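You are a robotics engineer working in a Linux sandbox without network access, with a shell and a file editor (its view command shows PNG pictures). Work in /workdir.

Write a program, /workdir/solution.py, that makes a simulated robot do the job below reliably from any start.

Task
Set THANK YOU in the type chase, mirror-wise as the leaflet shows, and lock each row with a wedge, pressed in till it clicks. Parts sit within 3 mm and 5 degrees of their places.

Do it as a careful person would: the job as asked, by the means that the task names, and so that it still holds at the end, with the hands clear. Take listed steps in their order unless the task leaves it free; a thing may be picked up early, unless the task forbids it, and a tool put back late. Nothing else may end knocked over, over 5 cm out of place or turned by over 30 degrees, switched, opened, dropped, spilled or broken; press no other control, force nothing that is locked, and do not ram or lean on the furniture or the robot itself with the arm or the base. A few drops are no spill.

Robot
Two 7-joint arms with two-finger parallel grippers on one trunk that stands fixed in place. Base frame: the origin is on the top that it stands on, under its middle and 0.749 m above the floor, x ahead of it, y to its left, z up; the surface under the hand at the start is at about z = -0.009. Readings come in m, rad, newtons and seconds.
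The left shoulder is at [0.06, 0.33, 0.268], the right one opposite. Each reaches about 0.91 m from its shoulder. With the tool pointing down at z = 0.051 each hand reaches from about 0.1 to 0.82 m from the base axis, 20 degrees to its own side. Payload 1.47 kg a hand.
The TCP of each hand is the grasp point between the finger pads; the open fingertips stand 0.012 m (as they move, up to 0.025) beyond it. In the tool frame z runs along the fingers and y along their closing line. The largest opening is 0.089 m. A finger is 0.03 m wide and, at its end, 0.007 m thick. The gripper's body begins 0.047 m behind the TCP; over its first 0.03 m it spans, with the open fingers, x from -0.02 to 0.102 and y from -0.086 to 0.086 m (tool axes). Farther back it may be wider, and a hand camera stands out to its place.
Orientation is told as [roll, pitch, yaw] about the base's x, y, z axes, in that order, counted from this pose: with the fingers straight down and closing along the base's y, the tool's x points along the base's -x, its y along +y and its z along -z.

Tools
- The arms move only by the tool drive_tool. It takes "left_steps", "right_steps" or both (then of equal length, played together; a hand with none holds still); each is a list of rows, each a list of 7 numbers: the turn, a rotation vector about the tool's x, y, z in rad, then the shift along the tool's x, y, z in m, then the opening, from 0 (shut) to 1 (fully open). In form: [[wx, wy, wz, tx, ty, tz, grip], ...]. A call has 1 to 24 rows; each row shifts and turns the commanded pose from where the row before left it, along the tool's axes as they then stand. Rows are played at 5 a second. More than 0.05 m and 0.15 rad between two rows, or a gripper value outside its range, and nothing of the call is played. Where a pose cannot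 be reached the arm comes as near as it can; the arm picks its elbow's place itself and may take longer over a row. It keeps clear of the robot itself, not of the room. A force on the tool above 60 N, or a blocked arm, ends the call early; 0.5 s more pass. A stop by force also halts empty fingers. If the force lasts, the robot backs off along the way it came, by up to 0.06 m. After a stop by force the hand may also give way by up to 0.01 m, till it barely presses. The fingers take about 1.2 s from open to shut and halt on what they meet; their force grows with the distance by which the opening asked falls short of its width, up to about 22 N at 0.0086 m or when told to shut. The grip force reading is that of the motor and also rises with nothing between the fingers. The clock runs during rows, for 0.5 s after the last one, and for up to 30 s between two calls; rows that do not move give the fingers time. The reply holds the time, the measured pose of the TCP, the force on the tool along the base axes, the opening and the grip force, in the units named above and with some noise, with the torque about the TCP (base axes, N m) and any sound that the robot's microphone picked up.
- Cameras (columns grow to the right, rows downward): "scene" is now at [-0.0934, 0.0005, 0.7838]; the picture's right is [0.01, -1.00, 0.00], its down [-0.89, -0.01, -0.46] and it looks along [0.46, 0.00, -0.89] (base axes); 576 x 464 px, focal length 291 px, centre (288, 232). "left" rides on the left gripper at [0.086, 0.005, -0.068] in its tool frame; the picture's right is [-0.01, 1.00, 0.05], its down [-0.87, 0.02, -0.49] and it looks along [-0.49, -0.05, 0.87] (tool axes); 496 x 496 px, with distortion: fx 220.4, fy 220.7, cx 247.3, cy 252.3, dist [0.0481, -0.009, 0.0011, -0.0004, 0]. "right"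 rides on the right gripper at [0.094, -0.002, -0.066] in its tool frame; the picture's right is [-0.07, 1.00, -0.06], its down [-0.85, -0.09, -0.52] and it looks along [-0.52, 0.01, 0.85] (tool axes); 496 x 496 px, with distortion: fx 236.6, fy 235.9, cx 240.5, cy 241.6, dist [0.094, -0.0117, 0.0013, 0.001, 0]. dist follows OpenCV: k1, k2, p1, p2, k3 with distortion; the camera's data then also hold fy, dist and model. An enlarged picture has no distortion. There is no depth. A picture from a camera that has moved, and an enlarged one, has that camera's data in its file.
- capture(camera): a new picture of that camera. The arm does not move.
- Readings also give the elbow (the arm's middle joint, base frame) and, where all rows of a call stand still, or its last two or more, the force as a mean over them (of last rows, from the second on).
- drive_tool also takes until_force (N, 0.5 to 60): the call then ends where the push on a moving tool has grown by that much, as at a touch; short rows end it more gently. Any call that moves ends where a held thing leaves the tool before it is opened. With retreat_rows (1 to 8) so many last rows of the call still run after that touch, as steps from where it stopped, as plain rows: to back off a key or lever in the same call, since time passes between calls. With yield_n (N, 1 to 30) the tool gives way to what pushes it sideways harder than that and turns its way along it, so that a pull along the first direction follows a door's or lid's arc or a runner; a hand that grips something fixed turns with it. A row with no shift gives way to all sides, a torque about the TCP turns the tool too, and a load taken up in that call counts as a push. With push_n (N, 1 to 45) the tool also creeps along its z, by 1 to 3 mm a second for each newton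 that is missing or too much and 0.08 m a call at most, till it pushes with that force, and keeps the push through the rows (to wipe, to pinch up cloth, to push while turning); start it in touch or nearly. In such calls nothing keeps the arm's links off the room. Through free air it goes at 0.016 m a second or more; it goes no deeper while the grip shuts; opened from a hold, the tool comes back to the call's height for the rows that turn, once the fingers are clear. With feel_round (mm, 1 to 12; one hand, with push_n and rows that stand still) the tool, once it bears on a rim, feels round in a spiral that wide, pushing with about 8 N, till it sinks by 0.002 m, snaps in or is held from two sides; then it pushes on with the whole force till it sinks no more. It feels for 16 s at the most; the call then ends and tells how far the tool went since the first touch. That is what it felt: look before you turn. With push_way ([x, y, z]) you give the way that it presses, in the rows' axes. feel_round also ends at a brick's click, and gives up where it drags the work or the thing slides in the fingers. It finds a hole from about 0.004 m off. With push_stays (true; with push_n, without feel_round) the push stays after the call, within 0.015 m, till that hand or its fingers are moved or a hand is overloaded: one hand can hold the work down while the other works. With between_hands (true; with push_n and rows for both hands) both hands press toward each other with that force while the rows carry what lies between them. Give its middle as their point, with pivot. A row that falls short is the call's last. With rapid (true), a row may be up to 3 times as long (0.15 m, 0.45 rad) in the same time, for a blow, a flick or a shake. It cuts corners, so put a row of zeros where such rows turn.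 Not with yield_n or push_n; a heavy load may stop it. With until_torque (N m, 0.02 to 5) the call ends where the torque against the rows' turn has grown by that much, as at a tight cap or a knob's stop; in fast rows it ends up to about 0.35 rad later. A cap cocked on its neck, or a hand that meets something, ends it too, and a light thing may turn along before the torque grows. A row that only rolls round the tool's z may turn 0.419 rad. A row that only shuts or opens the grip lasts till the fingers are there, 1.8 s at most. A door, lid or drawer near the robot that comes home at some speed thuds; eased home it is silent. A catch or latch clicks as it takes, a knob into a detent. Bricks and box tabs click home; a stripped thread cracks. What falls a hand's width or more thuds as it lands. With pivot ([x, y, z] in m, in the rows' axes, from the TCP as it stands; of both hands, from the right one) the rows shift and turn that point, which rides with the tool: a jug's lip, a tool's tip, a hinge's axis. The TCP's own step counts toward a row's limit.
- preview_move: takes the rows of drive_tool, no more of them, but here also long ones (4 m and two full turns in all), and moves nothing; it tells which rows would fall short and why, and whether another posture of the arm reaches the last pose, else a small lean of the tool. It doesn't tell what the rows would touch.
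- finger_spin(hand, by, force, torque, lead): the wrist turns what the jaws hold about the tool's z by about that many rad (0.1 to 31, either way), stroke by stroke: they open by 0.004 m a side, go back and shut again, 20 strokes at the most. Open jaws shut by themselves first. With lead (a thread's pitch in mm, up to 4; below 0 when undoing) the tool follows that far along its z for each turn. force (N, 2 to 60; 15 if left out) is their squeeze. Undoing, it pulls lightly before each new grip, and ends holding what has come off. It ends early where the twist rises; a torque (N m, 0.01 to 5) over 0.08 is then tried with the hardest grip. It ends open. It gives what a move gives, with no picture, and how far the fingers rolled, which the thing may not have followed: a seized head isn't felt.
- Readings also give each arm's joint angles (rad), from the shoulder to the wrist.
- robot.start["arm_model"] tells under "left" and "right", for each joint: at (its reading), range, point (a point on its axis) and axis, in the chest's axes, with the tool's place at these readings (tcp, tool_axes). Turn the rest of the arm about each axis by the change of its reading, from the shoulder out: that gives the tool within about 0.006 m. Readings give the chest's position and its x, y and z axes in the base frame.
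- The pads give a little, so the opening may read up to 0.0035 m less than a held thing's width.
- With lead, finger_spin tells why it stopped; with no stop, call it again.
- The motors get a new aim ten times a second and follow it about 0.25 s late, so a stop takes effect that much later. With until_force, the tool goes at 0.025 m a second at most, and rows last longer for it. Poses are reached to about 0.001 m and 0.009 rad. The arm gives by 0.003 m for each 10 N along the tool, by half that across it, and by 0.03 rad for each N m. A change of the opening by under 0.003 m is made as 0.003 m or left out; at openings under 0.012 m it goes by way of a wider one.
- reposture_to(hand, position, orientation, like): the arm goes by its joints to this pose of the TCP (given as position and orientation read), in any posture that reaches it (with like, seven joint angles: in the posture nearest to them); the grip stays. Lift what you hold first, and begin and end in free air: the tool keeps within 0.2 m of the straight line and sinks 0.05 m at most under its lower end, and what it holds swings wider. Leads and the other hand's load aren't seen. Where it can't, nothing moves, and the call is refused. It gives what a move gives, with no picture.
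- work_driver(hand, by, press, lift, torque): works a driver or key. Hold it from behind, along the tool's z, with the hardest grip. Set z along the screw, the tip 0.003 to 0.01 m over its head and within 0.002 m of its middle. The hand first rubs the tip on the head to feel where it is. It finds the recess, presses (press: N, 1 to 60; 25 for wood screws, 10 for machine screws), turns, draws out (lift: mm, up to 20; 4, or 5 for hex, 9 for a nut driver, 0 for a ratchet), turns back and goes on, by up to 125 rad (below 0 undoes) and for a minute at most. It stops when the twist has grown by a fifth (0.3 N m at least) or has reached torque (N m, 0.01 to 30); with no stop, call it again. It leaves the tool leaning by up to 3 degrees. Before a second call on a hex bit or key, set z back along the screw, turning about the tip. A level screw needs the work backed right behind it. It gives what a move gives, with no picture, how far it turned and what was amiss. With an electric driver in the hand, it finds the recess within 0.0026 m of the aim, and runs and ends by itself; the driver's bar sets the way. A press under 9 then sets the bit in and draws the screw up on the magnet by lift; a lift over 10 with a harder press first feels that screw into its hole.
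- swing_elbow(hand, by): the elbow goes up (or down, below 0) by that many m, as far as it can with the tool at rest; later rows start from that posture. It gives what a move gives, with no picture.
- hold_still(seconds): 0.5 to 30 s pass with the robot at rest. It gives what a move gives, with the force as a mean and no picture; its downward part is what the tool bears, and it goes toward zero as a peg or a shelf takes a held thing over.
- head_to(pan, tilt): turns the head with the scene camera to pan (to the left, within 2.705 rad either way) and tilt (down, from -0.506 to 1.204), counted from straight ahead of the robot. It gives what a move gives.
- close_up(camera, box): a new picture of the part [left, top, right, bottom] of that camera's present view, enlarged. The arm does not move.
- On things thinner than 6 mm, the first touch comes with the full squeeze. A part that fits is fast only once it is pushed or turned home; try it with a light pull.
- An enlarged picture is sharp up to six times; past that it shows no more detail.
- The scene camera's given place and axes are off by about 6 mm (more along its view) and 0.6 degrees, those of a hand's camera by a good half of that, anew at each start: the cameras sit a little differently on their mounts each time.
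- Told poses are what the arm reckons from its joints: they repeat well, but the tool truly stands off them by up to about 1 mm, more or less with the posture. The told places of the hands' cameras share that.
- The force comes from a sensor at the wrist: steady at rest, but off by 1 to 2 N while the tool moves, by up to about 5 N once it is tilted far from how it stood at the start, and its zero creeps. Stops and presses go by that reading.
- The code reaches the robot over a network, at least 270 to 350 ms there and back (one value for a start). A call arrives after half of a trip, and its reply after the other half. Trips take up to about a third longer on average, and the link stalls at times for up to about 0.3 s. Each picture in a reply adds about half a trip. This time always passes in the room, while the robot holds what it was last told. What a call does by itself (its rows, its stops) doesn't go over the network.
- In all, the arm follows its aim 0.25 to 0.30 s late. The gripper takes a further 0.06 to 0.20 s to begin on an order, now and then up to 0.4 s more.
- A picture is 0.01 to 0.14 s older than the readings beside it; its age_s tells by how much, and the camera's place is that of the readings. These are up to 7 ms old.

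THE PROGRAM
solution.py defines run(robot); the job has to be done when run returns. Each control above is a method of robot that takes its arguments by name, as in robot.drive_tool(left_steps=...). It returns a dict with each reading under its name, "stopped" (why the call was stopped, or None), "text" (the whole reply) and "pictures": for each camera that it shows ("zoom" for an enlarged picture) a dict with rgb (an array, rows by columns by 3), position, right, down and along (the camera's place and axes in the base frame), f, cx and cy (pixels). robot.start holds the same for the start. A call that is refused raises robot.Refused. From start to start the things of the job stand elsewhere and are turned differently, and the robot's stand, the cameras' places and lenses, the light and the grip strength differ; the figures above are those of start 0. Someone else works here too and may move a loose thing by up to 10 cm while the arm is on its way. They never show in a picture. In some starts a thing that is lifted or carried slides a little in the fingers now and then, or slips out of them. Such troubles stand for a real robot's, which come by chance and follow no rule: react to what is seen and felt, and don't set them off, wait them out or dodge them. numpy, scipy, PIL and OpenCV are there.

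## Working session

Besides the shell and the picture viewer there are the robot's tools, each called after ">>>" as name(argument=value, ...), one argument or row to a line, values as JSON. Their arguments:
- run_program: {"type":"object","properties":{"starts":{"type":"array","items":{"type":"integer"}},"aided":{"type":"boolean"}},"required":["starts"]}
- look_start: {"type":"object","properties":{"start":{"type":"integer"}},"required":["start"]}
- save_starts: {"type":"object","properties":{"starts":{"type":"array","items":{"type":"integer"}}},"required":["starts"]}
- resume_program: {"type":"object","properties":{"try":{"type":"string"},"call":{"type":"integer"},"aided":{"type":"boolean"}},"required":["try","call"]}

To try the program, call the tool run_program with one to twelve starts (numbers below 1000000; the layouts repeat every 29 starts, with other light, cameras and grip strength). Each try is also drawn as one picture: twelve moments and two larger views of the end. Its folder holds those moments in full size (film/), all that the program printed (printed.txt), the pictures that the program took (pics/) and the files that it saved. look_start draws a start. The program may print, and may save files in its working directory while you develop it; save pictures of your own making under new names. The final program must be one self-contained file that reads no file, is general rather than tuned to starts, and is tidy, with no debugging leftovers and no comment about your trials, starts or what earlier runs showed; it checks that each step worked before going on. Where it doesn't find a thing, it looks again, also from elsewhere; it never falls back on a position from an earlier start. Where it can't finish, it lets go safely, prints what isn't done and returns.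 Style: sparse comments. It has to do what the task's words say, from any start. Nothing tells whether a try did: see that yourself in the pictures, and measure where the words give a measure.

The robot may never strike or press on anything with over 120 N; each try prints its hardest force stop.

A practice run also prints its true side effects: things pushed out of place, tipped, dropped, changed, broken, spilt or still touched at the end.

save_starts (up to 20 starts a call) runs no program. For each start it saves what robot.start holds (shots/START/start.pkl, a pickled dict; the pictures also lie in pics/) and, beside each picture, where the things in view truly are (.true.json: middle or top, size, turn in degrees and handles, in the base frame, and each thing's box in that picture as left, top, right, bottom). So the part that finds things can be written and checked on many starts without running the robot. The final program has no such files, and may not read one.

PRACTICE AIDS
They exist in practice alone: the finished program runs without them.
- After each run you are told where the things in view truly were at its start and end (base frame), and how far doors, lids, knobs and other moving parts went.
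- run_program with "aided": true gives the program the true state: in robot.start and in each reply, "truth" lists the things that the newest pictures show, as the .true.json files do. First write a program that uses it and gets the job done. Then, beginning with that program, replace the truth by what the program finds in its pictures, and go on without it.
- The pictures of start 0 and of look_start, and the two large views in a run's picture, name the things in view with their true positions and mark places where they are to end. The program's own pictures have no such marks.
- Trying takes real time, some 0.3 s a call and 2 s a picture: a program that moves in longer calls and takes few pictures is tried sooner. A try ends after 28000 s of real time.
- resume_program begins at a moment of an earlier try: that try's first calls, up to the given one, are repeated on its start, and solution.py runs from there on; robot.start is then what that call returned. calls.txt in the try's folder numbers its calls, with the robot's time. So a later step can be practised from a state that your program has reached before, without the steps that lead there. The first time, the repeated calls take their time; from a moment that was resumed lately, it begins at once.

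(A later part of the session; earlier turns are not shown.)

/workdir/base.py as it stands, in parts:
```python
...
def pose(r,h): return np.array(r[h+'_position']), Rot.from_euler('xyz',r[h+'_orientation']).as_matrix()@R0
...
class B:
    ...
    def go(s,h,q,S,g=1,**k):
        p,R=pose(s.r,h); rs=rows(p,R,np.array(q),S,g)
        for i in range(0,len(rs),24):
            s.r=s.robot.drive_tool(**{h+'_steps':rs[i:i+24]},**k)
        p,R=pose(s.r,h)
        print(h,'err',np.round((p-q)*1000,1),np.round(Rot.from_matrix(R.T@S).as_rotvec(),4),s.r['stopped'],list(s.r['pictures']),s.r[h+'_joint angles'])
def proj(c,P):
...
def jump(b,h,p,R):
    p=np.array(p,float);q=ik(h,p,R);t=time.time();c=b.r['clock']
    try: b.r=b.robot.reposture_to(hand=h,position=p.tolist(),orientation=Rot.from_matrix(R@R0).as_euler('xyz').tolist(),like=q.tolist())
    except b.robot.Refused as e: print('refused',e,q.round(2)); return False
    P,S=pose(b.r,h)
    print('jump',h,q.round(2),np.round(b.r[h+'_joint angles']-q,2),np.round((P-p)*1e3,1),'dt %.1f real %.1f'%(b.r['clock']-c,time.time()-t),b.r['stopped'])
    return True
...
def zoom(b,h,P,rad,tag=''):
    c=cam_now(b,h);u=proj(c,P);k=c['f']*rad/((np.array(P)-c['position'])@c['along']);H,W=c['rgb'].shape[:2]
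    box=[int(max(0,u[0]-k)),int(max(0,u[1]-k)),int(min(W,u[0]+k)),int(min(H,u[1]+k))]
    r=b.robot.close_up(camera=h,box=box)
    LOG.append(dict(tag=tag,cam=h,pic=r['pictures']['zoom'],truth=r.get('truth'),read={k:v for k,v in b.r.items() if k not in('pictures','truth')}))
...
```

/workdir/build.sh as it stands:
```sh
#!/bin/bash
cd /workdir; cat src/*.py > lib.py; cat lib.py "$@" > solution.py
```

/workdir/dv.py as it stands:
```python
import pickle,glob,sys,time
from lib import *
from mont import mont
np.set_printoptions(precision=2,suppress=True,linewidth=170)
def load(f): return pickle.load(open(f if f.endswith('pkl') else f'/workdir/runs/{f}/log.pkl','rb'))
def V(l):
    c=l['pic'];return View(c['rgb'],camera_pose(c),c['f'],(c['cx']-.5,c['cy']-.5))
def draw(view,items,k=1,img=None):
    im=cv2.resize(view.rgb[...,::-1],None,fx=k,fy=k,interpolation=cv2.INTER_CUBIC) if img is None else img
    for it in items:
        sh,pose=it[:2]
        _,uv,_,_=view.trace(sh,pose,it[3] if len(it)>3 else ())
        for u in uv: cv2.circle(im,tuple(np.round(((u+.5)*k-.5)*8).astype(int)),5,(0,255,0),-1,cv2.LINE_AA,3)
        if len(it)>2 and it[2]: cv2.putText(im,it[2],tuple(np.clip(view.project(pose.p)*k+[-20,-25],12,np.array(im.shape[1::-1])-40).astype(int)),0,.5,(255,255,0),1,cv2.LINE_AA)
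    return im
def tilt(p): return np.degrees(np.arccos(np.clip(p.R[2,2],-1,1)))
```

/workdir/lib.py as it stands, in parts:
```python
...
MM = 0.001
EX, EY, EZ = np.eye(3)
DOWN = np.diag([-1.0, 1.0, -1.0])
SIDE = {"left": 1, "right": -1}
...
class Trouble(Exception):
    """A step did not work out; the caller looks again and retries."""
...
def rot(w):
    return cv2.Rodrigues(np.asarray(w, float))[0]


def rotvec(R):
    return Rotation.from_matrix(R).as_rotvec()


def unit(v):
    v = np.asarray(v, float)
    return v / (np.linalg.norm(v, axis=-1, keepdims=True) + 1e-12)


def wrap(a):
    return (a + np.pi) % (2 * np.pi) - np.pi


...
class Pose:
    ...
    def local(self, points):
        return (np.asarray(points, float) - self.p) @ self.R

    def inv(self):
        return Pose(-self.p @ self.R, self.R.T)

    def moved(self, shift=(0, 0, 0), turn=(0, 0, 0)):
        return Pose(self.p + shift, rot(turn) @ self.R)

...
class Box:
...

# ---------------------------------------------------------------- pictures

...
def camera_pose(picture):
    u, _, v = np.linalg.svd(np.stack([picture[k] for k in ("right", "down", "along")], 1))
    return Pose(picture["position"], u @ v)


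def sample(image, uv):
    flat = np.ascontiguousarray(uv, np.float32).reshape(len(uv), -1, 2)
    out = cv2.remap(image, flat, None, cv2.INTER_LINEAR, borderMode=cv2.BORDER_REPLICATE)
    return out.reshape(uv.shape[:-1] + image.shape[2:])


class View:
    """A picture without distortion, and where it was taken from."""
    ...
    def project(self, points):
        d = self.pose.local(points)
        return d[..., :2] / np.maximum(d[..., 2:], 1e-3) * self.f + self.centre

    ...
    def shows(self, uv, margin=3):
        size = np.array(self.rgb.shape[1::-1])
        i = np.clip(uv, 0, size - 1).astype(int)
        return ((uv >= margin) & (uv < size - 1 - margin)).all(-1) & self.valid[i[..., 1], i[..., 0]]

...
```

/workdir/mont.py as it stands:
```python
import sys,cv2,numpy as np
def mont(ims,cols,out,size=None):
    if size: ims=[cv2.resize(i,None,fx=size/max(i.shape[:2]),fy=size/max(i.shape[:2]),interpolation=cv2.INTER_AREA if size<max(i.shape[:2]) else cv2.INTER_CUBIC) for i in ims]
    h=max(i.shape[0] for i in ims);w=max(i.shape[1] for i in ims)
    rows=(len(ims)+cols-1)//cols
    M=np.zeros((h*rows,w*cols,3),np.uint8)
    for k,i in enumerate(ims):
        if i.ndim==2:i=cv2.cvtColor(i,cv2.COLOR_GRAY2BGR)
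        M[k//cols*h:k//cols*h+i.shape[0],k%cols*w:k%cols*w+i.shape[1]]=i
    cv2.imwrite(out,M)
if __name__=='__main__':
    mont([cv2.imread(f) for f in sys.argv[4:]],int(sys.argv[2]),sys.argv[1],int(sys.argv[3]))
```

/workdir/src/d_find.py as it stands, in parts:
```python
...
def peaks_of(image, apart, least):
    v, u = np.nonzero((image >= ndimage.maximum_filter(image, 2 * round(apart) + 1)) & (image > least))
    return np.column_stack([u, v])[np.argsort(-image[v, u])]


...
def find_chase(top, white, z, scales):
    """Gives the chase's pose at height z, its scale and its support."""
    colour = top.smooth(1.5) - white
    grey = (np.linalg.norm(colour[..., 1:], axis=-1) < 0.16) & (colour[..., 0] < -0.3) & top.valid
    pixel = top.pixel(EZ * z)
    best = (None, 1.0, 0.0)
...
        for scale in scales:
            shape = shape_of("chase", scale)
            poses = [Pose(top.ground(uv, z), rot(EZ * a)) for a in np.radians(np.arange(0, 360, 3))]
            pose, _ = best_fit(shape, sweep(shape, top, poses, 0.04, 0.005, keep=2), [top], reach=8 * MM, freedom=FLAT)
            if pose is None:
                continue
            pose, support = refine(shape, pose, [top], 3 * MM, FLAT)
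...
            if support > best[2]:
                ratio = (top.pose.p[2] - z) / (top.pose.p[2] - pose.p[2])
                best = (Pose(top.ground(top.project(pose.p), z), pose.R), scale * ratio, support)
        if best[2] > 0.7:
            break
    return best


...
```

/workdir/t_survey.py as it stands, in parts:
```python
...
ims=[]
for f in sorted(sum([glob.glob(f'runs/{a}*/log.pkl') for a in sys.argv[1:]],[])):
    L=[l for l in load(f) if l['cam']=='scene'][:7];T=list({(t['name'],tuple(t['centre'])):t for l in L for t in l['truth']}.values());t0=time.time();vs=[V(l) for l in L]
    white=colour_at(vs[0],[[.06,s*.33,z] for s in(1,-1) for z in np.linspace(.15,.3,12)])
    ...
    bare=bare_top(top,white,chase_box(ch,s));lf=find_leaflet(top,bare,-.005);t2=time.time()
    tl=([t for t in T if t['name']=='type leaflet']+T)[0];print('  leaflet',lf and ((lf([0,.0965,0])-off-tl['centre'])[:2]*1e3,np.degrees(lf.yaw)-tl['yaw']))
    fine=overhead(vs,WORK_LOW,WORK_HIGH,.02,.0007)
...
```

View /tmp/m.png

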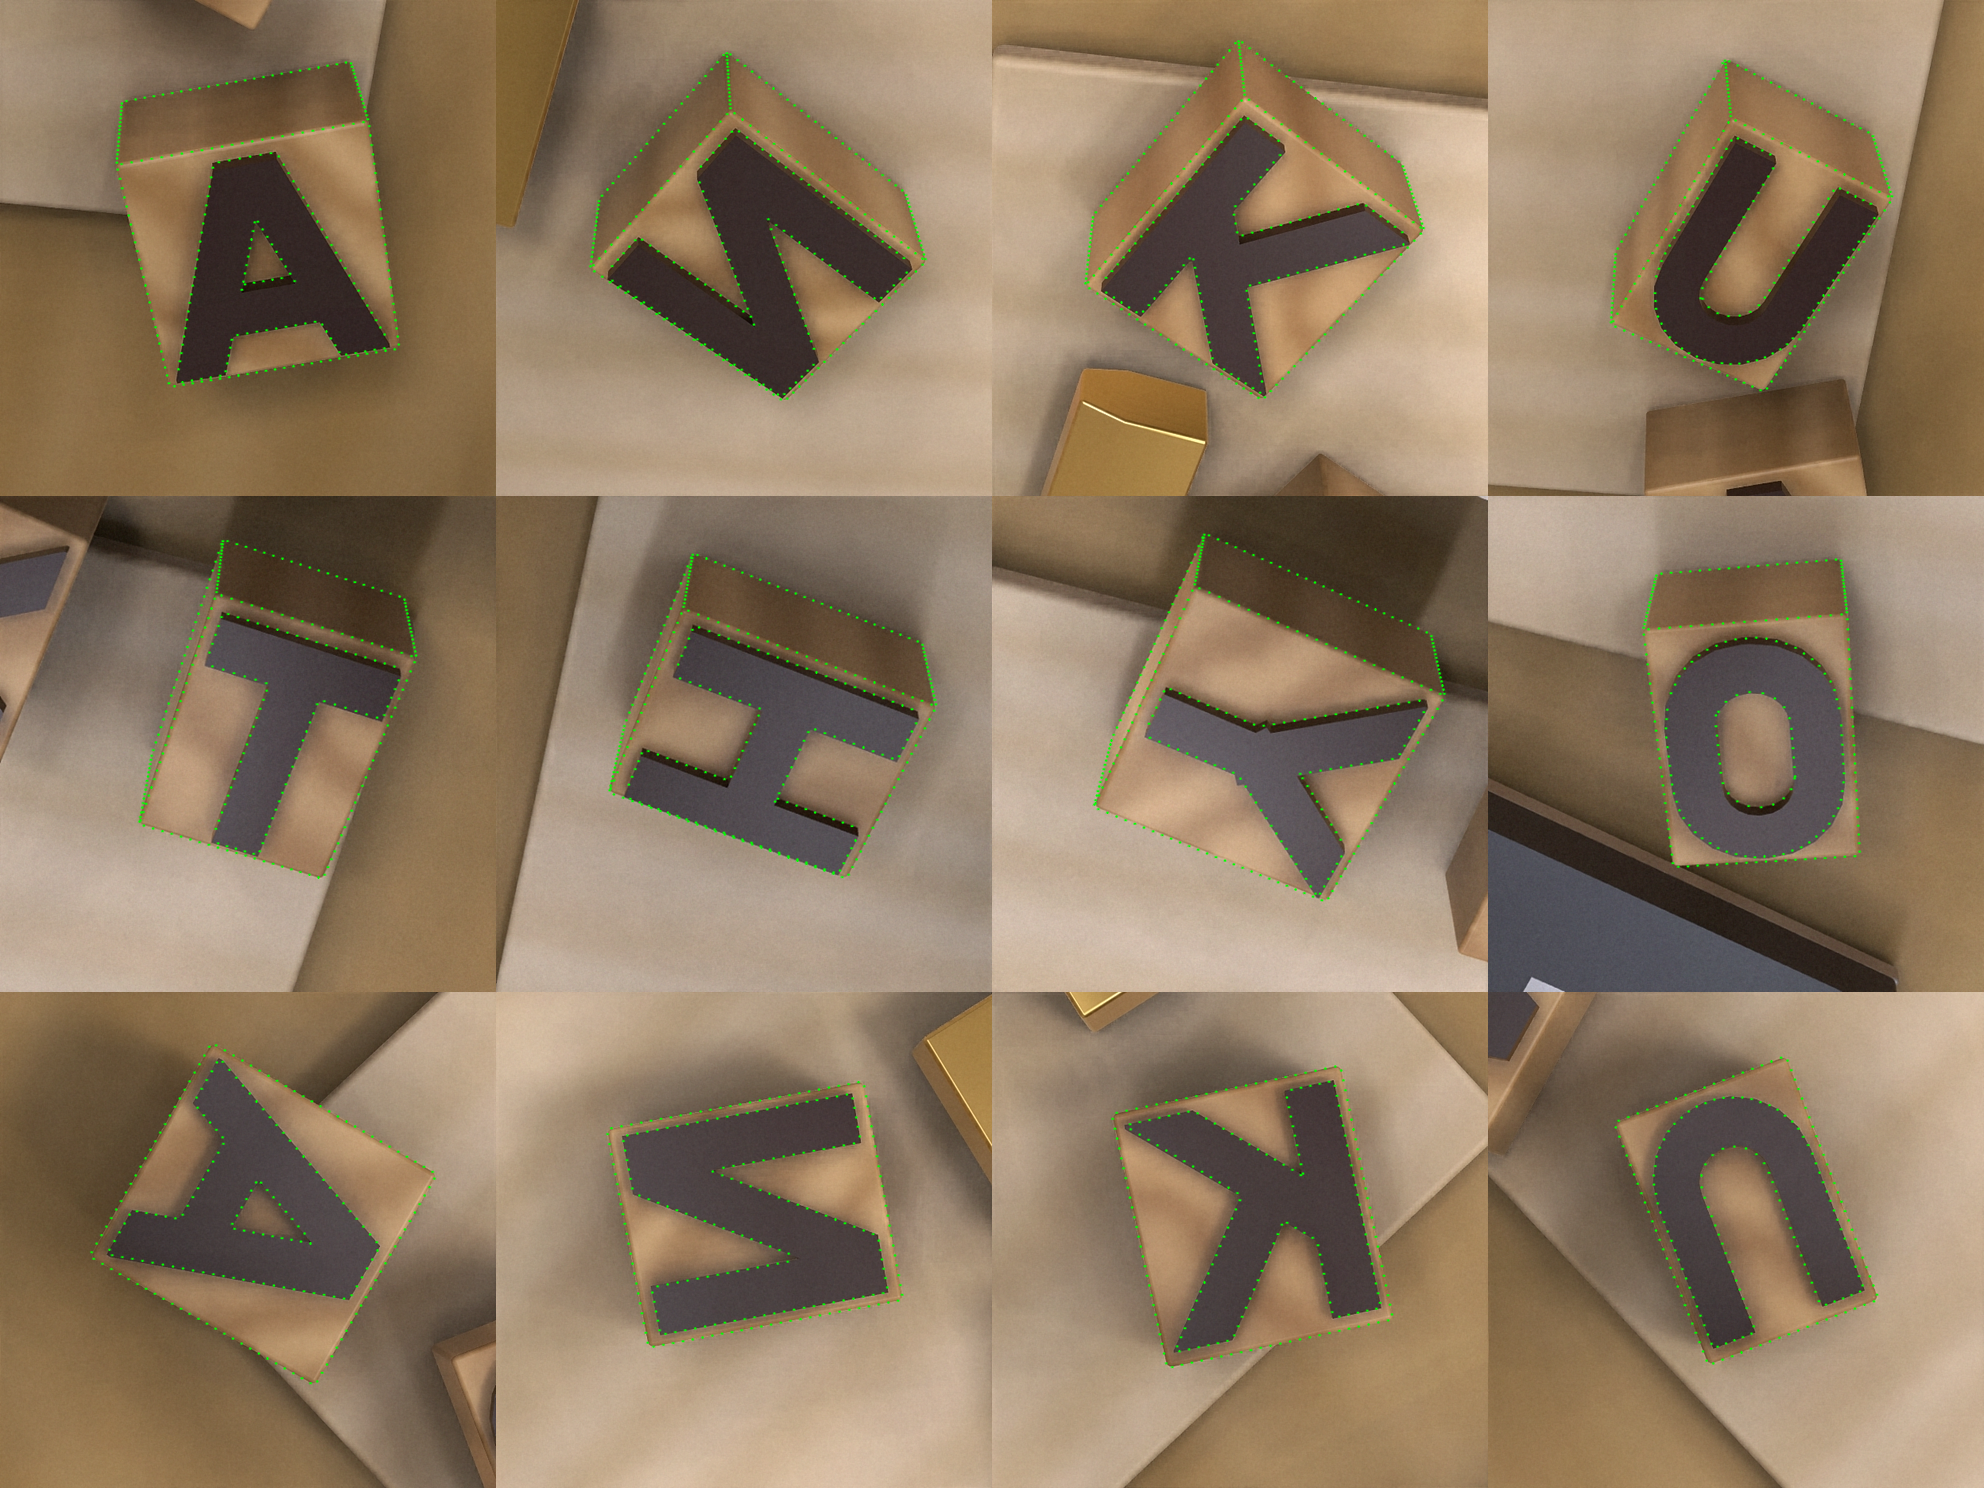

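```bash
cd /workdir && python3 - <<'E'
s=open('src/d_find.py').read()
s=s.replace("""    for uv in peaks_of(cv2.GaussianBlur(np.float32(grey), (0, 0), 0.05 / pixel), 0.03 / pixel, 0.25)[:6]:
""","""    near, far = (cv2.GaussianBlur(np.float32(grey), (0, 0), r / pixel) for r in (0.05, 0.11))
    inside = ndimage.distance_transform_edt(np.pad(top.valid, 1))[1:-1, 1:-1] * pixel > 0.08
    for uv in peaks_of((near - 0.7 * far) * inside, 0.03 / pixel, 0.08)[:8]:
""")
s=s.replace("""            if support > best[2]:
                ratio""","""            support *= top.shows(top.project(pose(shape.points))).mean()
            if support > best[2]:
                ratio""")
open('src/d_find.py','w').write(s)
s=open('t_survey.py').read()
s=s.replace("T=L[0]['truth'];","T=list({(t['name'],tuple(t['centre'])):t for l in L for t in l['truth']}.values());")
s=s.replace("tl=[t for t in T if t['name']=='type leaflet'][0];","tl=([t for t in T if t['name']=='type leaflet']+T)[0];")
open('t_survey.py','w').write(s)
E
./build.sh; python3 t_survey.py 007 | cut -c1-260
```

```text
runs/007_start1/log.pkl chase [253.65  40.32  11.  ] 133.7 215.6 0.92 true [0.255, 0.046, 0.0] 133.0 0.214
  leaflet (array([ 7.24, -0.  ]), np.float64(0.36952249118559166))
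   8 Y 0.79 e3 y0 t2/0 | K 0.79 e0 y-0 t15/14 | U 0.77 e2 y0 t1/0 | H 0.80 e2 y-1 t1/0 | A 0.78 e2 y-0 t0/0 | T 0.77 e2 y1 t20/19 | N 0.80 e2 y0 t1/0 | O 0.76 e1 y-1 t0/0 | 
   60 [(0, 0.8, 1, 2, ' w'), (1, 0.79, 1, 1, ' w'), (4, 0.72, 1, 2, ' w'), (6, 0.7, 1, 1, ' w'), (2, 0.6, 0, 40, 'n '), (7, 0.57, 0, 98, 'k '), (5, 0.54, 0, 96, 't ')] [1.57 0.31 1.47 0.62]
runs/007_start10/log.pkl chase [239.15   9.45  11.  ] -94.1 212.7 0.92 true [0.232, -0.001, 0.007] -94.0 0.209
  leaflet (array([ 8.14, -3.63]), np.float64(-0.3777088584396324))
   8 N 0.79 e7 y1 t2/0 | K 0.82 e4 y0 t1/0 | H 0.77 e5 y1 t1/0 | O 0.79 e5 y-0 t0/0 | U 0.80 e5 y-0 t0/0 | A 0.75 e5 y-1 t0/0 | T 0.73 e2 y0 t1/0 | Y 0.76 e4 y0 t1/0 | 
   55 [(3, 0.84, 1, 5, ' w'), (0, 0.84, 1, 5, ' w'), (1, 0.76, 1, 6, ' w'), (2, 0.61, 0, 95, 'o '), (4, 0.59, 0, 42, 'k '), (10, 0.57, 0, 89, 'h '), (6, 0.54, 0, 34, ' w')] [1.98 0.3  1.36 0.63]
runs/007_start12/log.pkl chase [ 317.84 -118.48   11.  ] 115.2 213.5 0.93 true [0.297, -0.124, 0.008] 116.0 0.215
  leaflet (array([ 4.7 , -3.72]), np.float64(-1.1353669121695305))
   7 A 0.83 e4 y-1 t1/0 | T 0.79 e3 y-0 t1/0 | N 0.80 e3 y-1 t0/0 | K 0.75 e5 y0 t1/0 | H 0.85 e5 y-1 t0/0 | O 0.80 e3 y-0 t1/0 | U 0.82 e5 y-0 t1/0 | 
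   48 [(1, 0.84, 1, 3, ' w'), (0, 0.66, 1, 1, ' w'), (3, 0.64, 1, 2, ' w'), (2, 0.62, 0, 304, 'h '), (12, 0.6, 0, 35, 't '), (10, 0.55, 0, 108, 't '), (14, 0.55, 0, 126, 'a ')] [1.38 0.28 1.31 0.6 ]
runs/007_start3/log.pkl chase [240.25 -44.6   11.  ] -10.4 206.1 0.92 true [0.249, -0.043, 0.006] -11.0 0.205
  leaflet (array([7.21, 0.6 ]), np.float64(0.9020131023713418))
   8 Y 0.60 e3 y0 t25/23 | A 0.71 e2 y0 t1/0 | O 0.78 e2 y-0 t1/0 | N 0.80 e2 y-1 t2/0 | U 0.79 e5 y1 t1/0 | H 0.80 e3 y-0 t1/0 | K 0.81 e4 y0 t1/0 | T 0.79 e2 y-0 t2/0 | 
   71 [(1, 0.83, 1, 3, ' w'), (0, 0.62, 1, 5, ' w'), (5, 0.6, 1, 5, ' w'), (2, 0.59, 0, 39, ' w'), (8, 0.57, 0, 137, 'k '), (3, 0.54, 0, 63, 't '), (4, 0.53, 1, 11, ' w')] [1.37 0.28 1.37 0.59]
runs/007_start4/log.pkl chase [283.5  -26.51  11.  ] -94.7 204.1 0.92 true [0.289, -0.031, 0.003] -95.0 0.206
  leaflet (array([3.4 , 2.48]), np.float64(0.6498423547262462))
   8 K 0.79 e2 y1 t19/18 | N 0.78 e5 y1 t13/13 | T 0.81 e3 y0 t1/0 | O 0.80 e4 y1 t1/0 | H 0.80 e5 y1 t1/0 | Y 0.77 e5 y1 t13/13 | A 0.77 e4 y0 t1/0 | U 0.76 e7 y1 t0/0 | 
   49 [(0, 0.85, 1, 5, ' w'), (1, 0.82, 1, 4, ' w'), (3, 0.82, 1, 4, ' w'), (2, 0.57, 0, 92, 'a '), (6, 0.56, 1, 3, ' w'), (4, 0.55, 0, 54, 'n '), (12, 0.54, 0, 91, 'o ')] [1.86 0.27 1.45 0.62]
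runs/007_start5/log.pkl chase [366.62 -54.28  11.  ] -159.4 207.9 0.92 true [0.373, -0.052, 0.002] -159.0 0.206
  leaflet (array([224.75,  49.6 ]), np.float64(79.6726535907882))
   7 A 0.80 e4 y0 t1/0 | Y 0.82 e1 y0 t1/0 | N 0.84 e2 y-0 t1/0 | O 0.77 e3 y-1 t0/0 | H 0.81 e2 y-0 t1/0 | U 0.80 e1 y0 t1/0 | K 0.79 e3 y-1 t1/0 | 
   60 [(1, 0.83, 1, 2, ' w'), (3, 0.82, 1, 2, ' w'), (6, 0.81, 1, 2, ' w'), (0, 0.73, 0, 4, 't '), (2, 0.73, 0, 4, 't '), (9, 0.65, 0, 240, 'o '), (12, 0.57, 0, 43, 'u ')] [0.86 0.27 1.25 0.58]
```

```bash
cd /workdir
cat > /tmp/a.py <<'E'
import sys;sys.path.insert(0,'/workdir')
from dv import *
L=[l for l in load('006_start0') if l['tag']=='fing'];ims=[]
for l,ax in((L[6],0),(L[4],1),(L[3],1)):
    r=l['read'];T=Pose(r['left_position'],Rotation.from_euler('xyz',r['left_orientation']).as_matrix()@DOWN);v=V(l)
    Z,A=np.meshgrid(np.arange(-220,40,.4),np.arange(-110,110,.4),indexing='ij');P=np.zeros(Z.shape+(3,));P[...,2]=Z;P[...,ax]=A
    im=np.uint8(np.clip(sample(v.rgb,v.project(T(P*MM)))[...,::-1]**.6*10,0,255)).copy()
    for z in range(-220,40,20): cv2.line(im,(0,int((z+220)/.4)),(550,int((z+220)/.4)),(0,160,0));cv2.putText(im,str(z),(0,int((z+220)/.4)),0,.4,(0,0,255))
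    for a in range(-100,110,20): cv2.line(im,(int((a+110)/.4),0),(int((a+110)/.4),650),(0,160,0));cv2.putText(im,str(a),(int((a+110)/.4),645),0,.4,(0,0,255))
    ims.append(im)
mont(ims,3,'/tmp/g.png')
E
python3 /tmp/a.py
```

```text
(no output)
```

View /tmp/g.png

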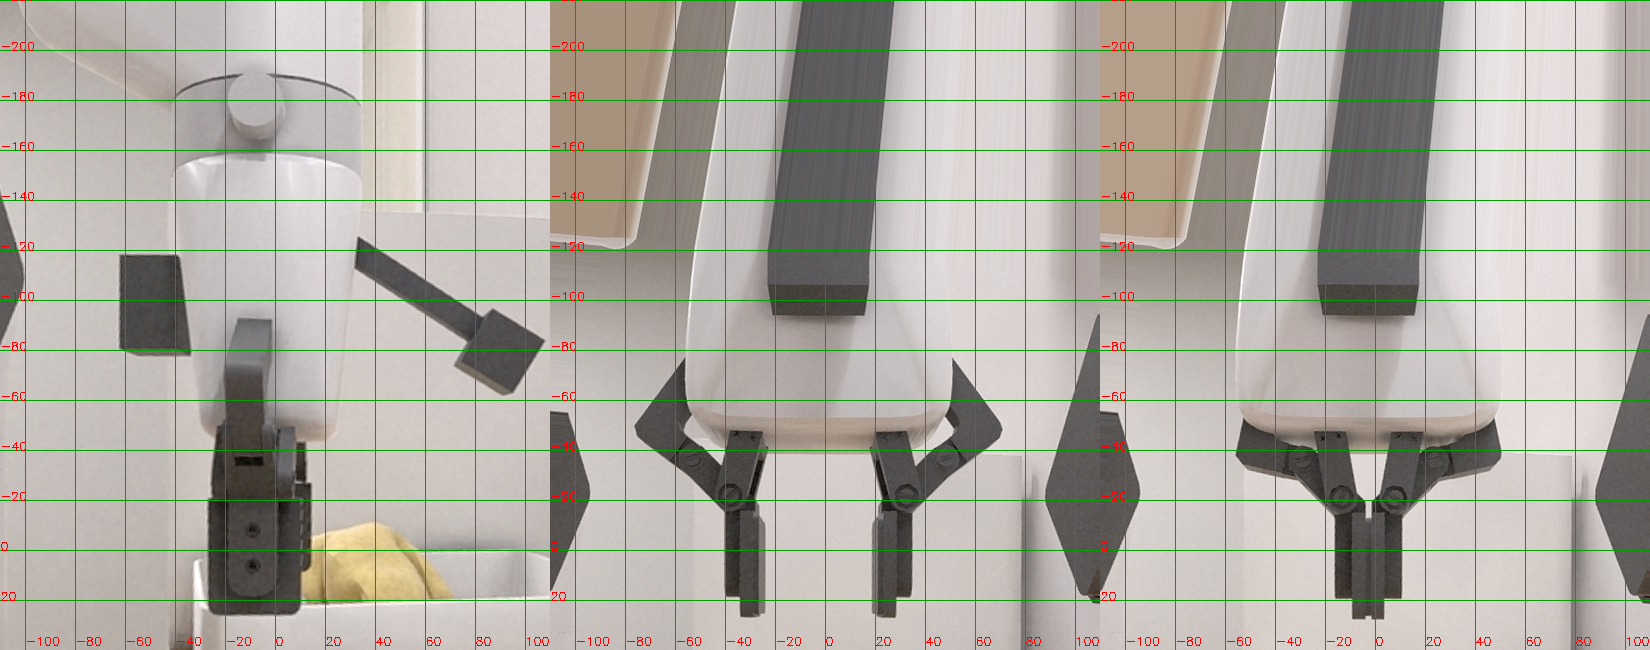

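```bash
cd /workdir
cat > src/e_arm.py <<'E'


# ---------------------------------------------------------------- arms

OPEN = 0.089
FINGER = 0.016  # half the width of a finger


def fingertip(opening):
    """How far the fingertips stand beyond the TCP: they ride on swinging links."""
    return np.sqrt(0.055 ** 2 - (opening / 2 - 0.009) ** 2) - 0.030


def lattice(xs, ys, zs, radius):
    return [(x, y, z, radius) for x in xs for y in ys for z in zs]


@functools.cache
def finger_balls(opening):
    y, tip = opening / 2, fingertip(opening)
    balls = lattice(np.linspace(-FINGER, FINGER, 11), (y, y + 0.007), tip - np.array([0, 0.008, 0.02, 0.04]), 0)
    balls += lattice((-0.008, 0, 0.008), [y + 0.013], tip - np.array([0.008, 0.02, 0.032]), 0)
    return np.vstack([balls, np.array(balls) * (1, -1, 1, 1)])


def finger_boxes(tool, opening):
    return [Box(tool * Pose((0, s * (opening / 2 + 0.008), fingertip(opening) - 0.04)), (0.0175, 0.0075, 0.041))
            for s in (-1, 1)]


def gap(balls, others):
    between = np.linalg.norm(balls[:, None, :3] - others[:, :3], axis=-1)
    return (between - balls[:, 3:] - others[:, 3]).min()


def rod(a, b, radius, count):
    return np.column_stack([np.linspace(a, b, count), np.full(count, radius)])


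def placed(pose, balls):
    return np.column_stack([pose(balls[:, :3]), balls[:, 3]])


class Arm:
    """One arm's kinematics, its latest readings and its camera."""

    def __init__(self, name, start):
        self.name = name
        model = start["arm_model"][name]
        chest = Pose(start["chest position"], np.array(start["chest axes"]).T)
        self.at, self.limits = np.array(model["at"]), np.array(model["range"])
        self.points = chest(np.vstack([model["point"], model["tcp"]]))
        self.axes = unit(np.array(model["axis"]) @ chest.R.T)
        self.tool_axes = rot(rotvec(chest.R @ np.array(model["tool_axes"]).T))
        self.read(start)
        self.lens = start["pictures"][name]
        self.mount = self.pose.inv() * camera_pose(self.lens)
        self.mount_error = Pose()
        self.white = np.zeros(3)
        self.opening = OPEN
        self.parked = False
        self.part = self.grasp = None

    def read(self, reply):
        turn = Rotation.from_euler("xyz", reply[self.name + "_orientation"]).as_matrix()
        self.pose = Pose(reply[self.name + "_position"], turn @ DOWN)
        self.q = np.array(reply[self.name + "_joint angles"])
        self.force = np.array(reply[self.name + "_force"])
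        self.width = reply[self.name + "_grip_width"]

    def forward(self, q):
        R, points, axes = np.eye(3), [self.points[0]], []
        for i in range(7):
            axes.append(R @ self.axes[i])
            R = R @ rot(self.axes[i] * (q[i] - self.at[i]))
            points.append(points[-1] + R @ (self.points[i + 1] - self.points[i]))
        return Pose(points[-1], R @ self.tool_axes), np.array(points[:-1]), np.array(axes)

    def solve(self, goal, seed):
        """Joint angles for a tool pose, with the upper arm's roll left as in the seed."""
        q = np.array(seed, float)
        for _ in range(22):
            pose, points, axes = self.forward(q)
            error = np.r_[goal.p - pose.p, 0.2 * cv2.Rodrigues(goal.R @ pose.R.T)[0].ravel()]
            if np.linalg.norm(error) < 1e-4:
                q[[4, 6]] = wrap(q[[4, 6]])
                return q if np.all((q > self.limits[:, 0] + 0.06) & (q < self.limits[:, 1] - 0.06)) else None
            J = np.hstack([np.cross(axes, pose.p - points), 0.2 * axes]).T * (1, 1, 0, 1, 1, 1, 1)
            step = J.T @ np.linalg.solve(J @ J.T + 1e-4 * np.eye(6), error)
            q += step * min(1, 0.5 / np.abs(step).max())
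        return None

    def postures(self, goal):
        """Ways to reach a pose, the elbow-up one first, as (awkwardness, joint angles)."""
        reach = goal.p - self.points[0]
        if np.linalg.norm(goal((0, 0, -0.247)) - self.points[0]) > 0.72:
            return
        heading = -SIDE[self.name] * np.arctan2(reach[1], reach[0])
        ways = [(0, 0, 0), (0.5, 0.6, 0), (0.5, -0.6, 0)]
        if np.hypot(*reach[:2]) < 0.26:
            ways += [(3, roll, np.pi) for roll in (0.3, -0.3, 0.7, -0.7)]
        for awkward, roll, wrist in ways:
            seed = np.array([heading - roll, -0.2, roll, 2.6, wrist, 0.74 * np.cos(wrist), 0])
            pose, _, axes = self.forward(seed)
            twist = pose.R.T @ goal.R
            seed[6] = np.arctan2(twist[1, 0] - twist[0, 1], twist[0, 0] + twist[1, 1]) * (axes[6] @ pose.R[:, 2])
            q = self.solve(goal, seed)
            if q is not None:
                yield awkward, q

    def hand_balls(self, opening):
        y, tip = opening / 2, fingertip(opening)
        knuckle = min(0.05 + y, 0.082)
        balls = lattice((-0.012, 0.012), [y + 0.011], [tip - 0.05], 0.007)
        balls += list(rod((0, y + 0.015, tip - 0.052), (0, knuckle - 0.006, -0.04 - 0.45 * y), 0.011, 4))
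        balls += lattice((-0.014, 0.014), (0.012, 0.036), (-0.057, -0.08), 0.015)
        balls += lattice([0], [0.012], (-0.11, -0.14, -0.17), 0.04)
        balls += lattice([-0.052], [0.012], (-0.085, -0.11), 0.01)
        camera = [np.r_[self.mount((0, 0, -0.012)), 0.02], np.r_[self.mount.p + (-0.025, 0, -0.035), 0.012]]
        return np.vstack([balls, np.array(balls) * (1, -1, 1, 1), camera])

    def link_balls(self, q):
        """Balls round the column and upper arm, the forearm, and the wrist."""
        pose, points, _ = self.forward(q)
        upper = np.vstack([rod(points[0] * (1, 1, 0.1), points[0], 0.064, 8), rod(points[0], points[3], 0.05, 6)])
        wrist = np.vstack([rod(pose((0, 0, -0.19)), pose((0, 0, -0.26)), 0.042, 3), np.r_[points[5], 0.05]])
        return upper, rod(points[3], points[5], 0.06, 7)[:-1], wrist


def rows_between(start, goal, opening, step=0.03, turn=0.12):
    w = rotvec(start.R.T @ goal.R)
    n = int(max(1, np.ceil(np.linalg.norm(goal.p - start.p) / step), np.ceil(np.linalg.norm(w) / turn)))
    return [[*map(float, w / n), *map(float, (goal.p - start.p) / n @ start.R @ rot(w * i / n)), opening / OPEN]
            for i in range(n)]


def raw_pixels(lens, pose, points):
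    d = pose.local(points)
    xy = np.clip(d[:, :2] / np.maximum(d[:, 2:], 1e-3), -1.5, 1.5)
    r2 = (xy ** 2).sum(1, keepdims=True)
    k1, k2 = lens.get("dist", (0, 0))[:2]
    return xy * (1 + k1 * r2 + k2 * r2 ** 2) * lens["f"] + (lens["cx"], lens["cy"])


class Body:
    """The robot's controls, in base coordinates."""

    def __init__(self, robot):
        self.robot = robot
        self.arms = {name: Arm(name, robot.start) for name in SIDE}
        self.heard = ""

    def call(self, control, **arguments):
        try:
            reply = getattr(self.robot, control)(**arguments)
        except self.robot.Refused as refusal:
            raise Trouble(f"{control} was refused: {refusal}") from None
        if "left_position" in reply:
            for arm in self.arms.values():
                arm.read(reply)
            self.heard += " ".join(line for line in reply["text"].splitlines() if "sound" in line or "heard" in line)
        return reply

    def drive(self, arm, goal, step=0.03, **options):
        """Moves in a straight line. Tells whether a touch ended the move early."""
        rows = rows_between(arm.pose, goal, arm.opening, step)
        arm.parked = False
        for i in range(0, len(rows), 24):
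            reply = self.call("drive_tool", **{arm.name + "_steps": rows[i:i + 24]}, **options)
            if reply["stopped"]:
                self.check_hold(arm)
                if not options:
                    raise Trouble(f"the {arm.name} arm was stopped: {reply['stopped']}")
                return True
            if "out of reach" in reply["text"]:
                raise Trouble(f"the {arm.name} arm fell short")
        return False

    def touch(self, arm, goal, force=4.0, step=0.005):
        return self.drive(arm, goal, step, until_force=force)

    def settle(self, arm, goal, **options):
        """Takes out what a move has left over."""
        for _ in range(4):
            if np.abs(goal.p - arm.pose.p)[:2].max() < 0.2 * MM and np.abs(rotvec(goal.R @ arm.pose.R.T)).max() < 0.006:
                return
            self.drive(arm, goal, **options)

    def reposture(self, arm, goal, q):
        arm.parked = False
        angles = Rotation.from_matrix(goal.R @ DOWN).as_euler("xyz")
        reply = self.call("reposture_to", hand=arm.name, position=goal.p.tolist(), orientation=angles.tolist(),
                          like=q.tolist())
        self.check_hold(arm)
        if reply["stopped"] or np.linalg.norm(arm.pose.p - goal.p) > 0.005:
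            raise Trouble(f"the {arm.name} arm did not arrive: {reply['stopped']}")

    def grip(self, arm, opening):
        arm.opening = float(np.clip(opening, 0, OPEN))
        self.call("drive_tool", **{arm.name + "_steps": [[0, 0, 0, 0, 0, 0, arm.opening / OPEN]] * 2})

    def check_hold(self, arm):
        if arm.part is not None and arm.width < arm.part.extent(arm.grasp.R[:, 1]) * 2 - 5 * MM:
            part, arm.part = arm.part, None
            part.pose, part.sure = arm.pose * arm.grasp.inv(), False
            part.pose.p[2] = 0.01
            raise Trouble(f"the {part.kind} is not in the fingers")

    def close_up(self, camera, lens, pose, points, error):
        uv = raw_pixels(lens, pose, points)
        size = lens["rgb"].shape[1::-1]
        low, high = np.clip(uv.min(0), 0, np.array(size) - 40), np.clip(uv.max(0), 40, size)
        picture = self.call("close_up", camera=camera, box=[*map(int, low), *map(int, high)])["pictures"]["zoom"]
        return view_of(picture, error)

    def look(self, arm, point, radius):
        pose = arm.pose * arm.mount
        ring = point + radius * np.vstack([pose.R.T[:2], -pose.R.T[:2]])
        return self.close_up(arm.name, arm.lens, pose, ring, arm.mount_error)


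def view_of(picture, error):
    return View(picture["rgb"], camera_pose(picture) * error, picture["f"], (picture["cx"] - 0.5, picture["cy"] - 0.5))
E
mkdir -p dev; cat > dev/log.py <<'E'


import pickle as _pk, time as _time, traceback as _tb
np.set_printoptions(precision=2, suppress=True, linewidth=170)
_NOTES = []
def note(*a):
    _NOTES.append(f"[{len(_Rec.calls)}] " + " ".join(f"{x:.2f}" if isinstance(x, (float, np.floating)) else str(x) for x in a))
def _ps(p):
    return "None" if p is None else f"{p.p*1e3} y{np.degrees(np.arctan2(-p.R[0,1],p.R[1,1])):.1f} t{np.degrees(np.arccos(np.clip(p.R[2,2],-1,1))):.1f}"
class _Rec:
    calls = []
    def __init__(s, robot): s._r = robot; s.start = robot.start; s.Refused = robot.Refused
    def __getattr__(s, name):
        def f(**k):
            try: r = getattr(s._r, name)(**k)
            except s.Refused as e:
                _Rec.calls.append((name, k, str(e))); note("REFUSED", name, e); raise
            _Rec.calls.append((name, k, r))
            std = ("left_", "right_", "clock", "chest", "head", "left joints", "right joints")
            extra = [l for l in r["text"].splitlines() if not l.startswith(std)] if "clock" in r else []
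            if extra: note(name, r["clock"], " | ".join(extra)[:230])
            return r
        return f
def _dump(robot):
    _pk.dump((robot.start, _Rec.calls), open("calls.pkl", "wb"))
    open("notes.txt", "w").write("\n".join(_NOTES) + "\n")
E
cat > dev/exp1.py <<'E'
def run(robot):
    rec=_Rec(robot)
    try:
        b=Body(rec);a=b.arms['left'];r=b.arms['right']
        def jump(a,g): b.reposture(a,g,next(a.postures(g))[1])
        jump(r,Pose([.33,-.33,.33],DOWN@rot(EZ*1)))
        g=Pose([.3,.1,.1],rot(EZ*2)@DOWN);jump(a,g)
        rng=np.random.default_rng(0)
        for i in range(3):
            g=g.moved(rng.normal(size=3)*.005,rng.normal(size=3)*.03)
            for k in range(4):
                b.drive(a,g);note('err',(a.pose.p-g.p)*1e3,rotvec(a.pose.R@g.R.T)*1e3)
        for k in range(3):
            b.drive(a,a.pose);note('zero',(a.pose.p-g.p)*1e3,rotvec(a.pose.R@g.R.T)*1e3)
        for k in range(3):
            g=a.pose.moved(-EZ*.007);b.touch(a,g);note('down',(a.pose.p-g.p)*1e3,rotvec(a.pose.R@g.R.T)*1e3)
        for w in (.034,0):
            b.grip(a,w);g=Pose([.34,.12,.035],rot(EZ*2)@DOWN);b.drive(a,g)
            for step in (.005,.002,.001):
                b.touch(a,g.moved(-EZ*.02),3,step);note('touch',w,step*1e3,a.pose.p*1e3,a.force)
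                b.call('hold_still',seconds=.5);note(a.pose.p*1e3,a.force)
                b.drive(a,a.pose.moved(EZ*.001));note('up1',a.pose.p*1e3,a.force)
                b.drive(a,g);note(a.pose.p*1e3,a.force)
        note(rec.preview_move(left_steps=[[0,0,0,0,0,-.05,0],[0,0,0,0.5,0,0,0]])['text'])
        note(rec.preview_move(left_steps=[[0,0,0,0,0,-.05,0]])['text'])
        b.drive(a,a.pose.moved(EZ*.1));b.grip(a,.044)
        for h,p in (('right',[.22,-.26,.1]),('right',[.2,-.33,.1]),('right',[.16,-.277,.1]),('left',[.16,-.277,.1]),('left',[.1,-.208,.1])):
            arm=b.arms[h]
            if h=='left': jump(r,Pose([.33,-.33,.33],DOWN@rot(EZ*3)))
            az=np.arctan2(p[1]+.33,p[0]-.06)
            for dy in (0,1.2):
                g=Pose(p,rot(EZ*(az+np.pi+dy))@DOWN)
                for c,q in list(arm.postures(g))[:1]:
                    up,fo,wr=arm.link_balls(q);hb=placed(g,arm.hand_balls(.044));own=np.vstack(r.link_balls(r.q)) if h=='left' else up
                    note(h,p,dy,c,q,'gap',gap(wr,own)*1e3,gap(hb,own)*1e3)
                    try:
                        b.reposture(arm,g,q);note('   ->',arm.q,_Rec.calls[-1][2]['clock'])
                        b.drive(arm,g.moved(-EZ*.03));note('   ->',arm.q);b.drive(arm,g.moved(EZ*.02))
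                    except Trouble as e: note(e)
    except Exception: note(_tb.format_exc())
    _dump(robot)
E
./build.sh dev/log.py dev/exp1.py
```

```text
(no output)
```

>>> run_program(
  starts=[0],
)

```text
start 0: the program ran to its end; ended at 102 s after 70 calls; force stops 0; side effects: none; picture: runs/008_start0/film.png
truly, at the start (base frame, m): type chase middle [0.273, -0.077, -0.001], turned -88.0 degrees; letter t block middle [0.379, 0.259, 0.011], turned 12.0 degrees; letter h block middle [0.225, 0.165, 0.011], turned 98.0 degrees; letter a block middle [0.499, -0.34, 0.011], turned 35.0 degrees; letter n block middle [0.337, -0.304, 0.011], turned 75.0 degrees; letter k block middle [0.292, -0.247, 0.011], turned 167.0 degrees; letter y block middle [0.33, 0.253, 0.011], turned -84.0 degrees; letter o block middle [0.287, 0.066, 0.011], turned 35.0 degrees; letter u block middle [0.473, -0.293, 0.011], turned -4.0 degrees; locking wedge middle [0.292, 0.165, 0.006], turned 109.0 degrees; locking wedge middle [0.293, -0.3, 0.006], turned -173.0 degrees; type leaflet middle [0.599, 0.03, 0.124], turned -79.0 degrees; right type board middle [0.382, -0.292, -0.005], turned -72.0 degrees; left type board middle [0.31, 0.162, -0.005], turned -74.0 degrees
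truly, at the end (base frame, m): type chase middle [0.273, -0.077, -0.001], turned -88.0 degrees; letter t block middle [0.379, 0.259, 0.011], turned 12.0 degrees; letter h block middle [0.225, 0.165, 0.011], turned 98.0 degrees; letter a block middle [0.499, -0.34, 0.011], turned 35.0 degrees; letter n block middle [0.337, -0.304, 0.011], turned 75.0 degrees; letter k block middle [0.292, -0.247, 0.011], turned 167.0 degrees; letter y block middle [0.33, 0.253, 0.011], turned -84.0 degrees; letter o block middle [0.287, 0.066, 0.011], turned 35.0 degrees; letter u block middle [0.473, -0.293, 0.011], turned -4.0 degrees; locking wedge middle [0.292, 0.165, 0.006], turned 109.0 degrees; locking wedge middle [0.293, -0.3, 0.006], turned -173.0 degrees; left type board middle [0.31, 0.162, -0.005], turned -74.0 degrees; type leaflet middle [0.599, 0.03, 0.124], turned -79.0 degrees; yellow star t-shirt middle [0.359, 0.431, 0.027], its own corners (two of the hem, then the upper outer ends) [[0.377, 0.354, -0.004], [0.356, 0.423, -0.004], [0.446, 0.497, -0.004], [0.293, 0.363, -0.004]], the middle of its top edge [0.366, 0.518, 0.0], 20% lying open; shirt basket middle [0.368, 0.43, 0.032], turned 10.0 degrees; right type board middle [0.382, -0.292, -0.005], turned -72.0 degrees
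```

```bash
cd /workdir && cat $(ls -d runs/* | tail -1)/notes.txt | cut -c1-330
```

```text
[3] err [-0.03 -0.14 -0.1 ] [ 5.72 -2.93  5.19]
[4] err [-0.03 -0.04 -0.2 ] [-3.91  5.79 -3.85]
[5] err [-0.03  0.06 -0.2 ] [-4.57 -2.25 -3.82]
[6] err [-0.13 -0.04 -0.3 ] [ 4.86 -1.12  5.19]
[7] err [ 0.55 -0.17  1.22] [ 3.93 -0.77  2.07]
[8] err [ 0.15 -0.17  0.02] [-4.16 -2.39  1.98]
[9] err [ 0.55 -0.07 -1.08] [-3.93  6.57 -7.39]
[10] err [-0.75 -0.27  0.12] [ 3.88 -3.    2.16]
[11] err [-0.02  0.52  0.45] [ 2.2   0.08 -0.16]
[12] err [-0.22 -0.48 -0.45] [ 2.28  2.31 -1.3 ]
[13] err [-0.12  0.42  0.75] [-8.47  1.74  1.39]
[14] err [ 0.58 -0.28 -0.75] [ 3.31 -7.1   0.35]
[15] zero [ 0.58 -0.28 -0.55] [ 1.49 -7.94  0.36]
[16] zero [ 0.58 -0.28 -0.55] [ 1.49 -7.94  0.36]
[17] zero [ 0.58 -0.28 -0.55] [ 1.49 -7.94  0.36]
[18] down [-0.6  0.2  0.3] [ 1.82  0.84 -0.  ]
[19] down [0.3 0.2 0.2] [0. 0. 0.]
[20] down [ 0.1 -0.2 -0.4] [0. 0. 0.]
[23] drive_tool 31.80 stopped in row 4 (left hand): the force on the tool changed by as much as was asked; the commanded pose now lies on the row's line, as far along as the tool got
[23] touch 0.03 5.00 [339.7 119.6  23.3] [-0.2 -0.1  1.3]
[24] [339.8 119.6  23.3] [-0.1 -0.1  0.7]
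[25] up1 [339.6 119.5  24.3] [0.  0.  0.1]
[26] [339.8 120.4  35.1] [ 0.3 -0.2 -0.4]
[27] drive_tool 37.90 stopped in row 9 (left hand): the force on the tool changed by as much as was asked; the commanded pose now lies on the row's line, as far along as the tool got
[27] touch 0.03 2.00 [340.3 119.8  23.2] [-0.6  0.   0.9]
[28] [340.4 119.8  23.2] [-0.3 -0.1  0.4]
[29] up1 [340.3 119.9  24.4] [ 0.  -0.1 -0.1]
[30] [340.  120.6  35.6] [ 0.  -0.2 -0.2]
[31] drive_tool 45.10 stopped in row 14 (left hand): the force on the tool changed by as much as was asked; the commanded pose now lies on the row's line, as far along as the tool got
[31] touch 0.03 1.00 [340.  120.5  23.4] [ 0.  -0.2  0.3]
[32] [340.  120.5  23.4] [-0.1  0.   0.2]
[33] up1 [339.9 120.5  24.3] [-0.1 -0.1  0.1]
[34] [339.8 119.4  35.2] [ 0.  -0.1  0. ]
[37] drive_tool 53.60 stopped in row 4 (left hand): the force on the tool changed by as much as was asked; the commanded pose now lies on the row's line, as far along as the tool got
[37] touch 0 5.00 [340.3 120.7  23.1] [-0.2 -0.1  0.3]
[38] [340.4 120.7  23.1] [-0.1  0.   0.2]
[39] up1 [340.1 120.5  24.1] [-0.1  0.1  0. ]
[40] [340.1 119.5  34.7] [ 0.4 -0.2 -0.2]
[41] drive_tool 59.50 stopped in row 8 (left hand): the force on the tool changed by as much as was asked; the commanded pose now lies on the row's line, as far along as the tool got
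[41] touch 0 2.00 [340.2 119.9  23.4] [-0.1 -0.2  0.6]
[42] [340.2 119.9  23.4] [-0.1 -0.1  0.3]
[43] up1 [340.3 119.9  24.2] [-0.1 -0.2  0.1]
[44] [339.6 119.7  35.1] [ 0.  -0.5  0. ]
[45] drive_tool 66.70 stopped in row 14 (left hand): the force on the tool changed by as much as was asked; the commanded pose now lies on the row's line, as far along as the tool got
[45] touch 0 1.00 [339.9 119.4  23.1] [-0.2 -0.3  0.7]
[46] [339.9 119.4  23.1] [-0.3 -0.3  0.6]
[47] up1 [340.  119.5  24.3] [-0.2 -0.2  0.3]
[48] [339.7 120.9  35.1] [-0.1 -0.1  0. ]
[49] left hand would fall short: row 2 (row 2: the arm is stretched; short by 0.106 m and 0.0 rad; no clear posture reaches the last pose from here)
[50] every row is in reach
[52] right [0.22, -0.26, 0.1] 0 3 [-0.48 -0.38  0.7   2.75 -2.77 -0.72  2.63] gap 70.09 49.78
[53]    -> [-0.53 -0.4   0.72  2.76 -2.74 -0.73  2.58] 81.60
[54]    -> [-0.68 -0.31  0.89  2.77 -2.71 -0.61  2.56]
[55] right [0.22, -0.26, 0.1] 1.20 3 [-0.48 -0.38  0.7   2.75 -2.77 -0.72  1.43] gap 70.09 41.64
[56]    -> [-0.51 -0.38  0.72  2.75 -2.76 -0.73  1.41] 86.30
[57]    -> [-0.56 -0.28  0.81  2.77 -2.78 -0.6   1.45]
[58] right [0.2, -0.33, 0.1] 0 3 [-0.42 -0.42  0.3   2.84 -2.96 -0.71  2.85] gap 35.82 15.58
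[59]    -> [-0.49 -0.44  0.35  2.85 -2.92 -0.72  2.8 ] 91.40
[60]    -> [-0.6  -0.34  0.45  2.88 -2.88 -0.59  2.74]
[61] right [0.2, -0.33, 0.1] 1.20 3 [-0.42 -0.42  0.3   2.84 -2.96 -0.71  1.65] gap 35.82 8.48
[62] REFUSED reposture_to it found no way there; nothing moved
[62] reposture_to was refused: it found no way there; nothing moved
[62] right [0.16, -0.277, 0.1] 0 3 [ 0.01 -0.55  0.3   2.93 -2.91 -0.76  2.75] gap 9.35 -10.68
[63] REFUSED reposture_to it found no way there; nothing moved
[63] reposture_to was refused: it found no way there; nothing moved
[63] right [0.16, -0.277, 0.1] 1.20 3 [ 0.01 -0.55  0.3   2.93 -2.91 -0.76  1.55] gap 9.35 -16.15
[64] REFUSED reposture_to it found no way there; nothing moved
[64] reposture_to was refused: it found no way there; nothing moved
[65] left [0.16, -0.277, 0.1] 0 0 [ 1.41  0.62  0.    1.55 -0.    0.97  1.89] gap 9.34 -10.68
[66] REFUSED reposture_to it found no way there; nothing moved
[66] reposture_to was refused: it found no way there; nothing moved
[66] left [0.16, -0.277, 0.1] 1.20 0.50 [ 0.95  0.71  0.6   1.54 -0.44  1.03 -2.93] gap 9.36 -16.15
[67] REFUSED reposture_to it found no way there; nothing moved
[67] reposture_to was refused: it found no way there; nothing moved
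[68] left [0.1, -0.208, 0.1] 0 0 [ 1.5   0.38  0.    1.93 -0.    0.83  2.75] gap 24.23 4.02
[69] REFUSED reposture_to it found no way there; nothing moved
[69] reposture_to was refused: it found no way there; nothing moved
[69] left [0.1, -0.208, 0.1] 1.20 0 [ 1.5   0.38  0.    1.93 -0.    0.83 -2.33] gap 24.23 -2.52
[70] REFUSED reposture_to it found no way there; nothing moved
[70] reposture_to was refused: it found no way there; nothing moved
```

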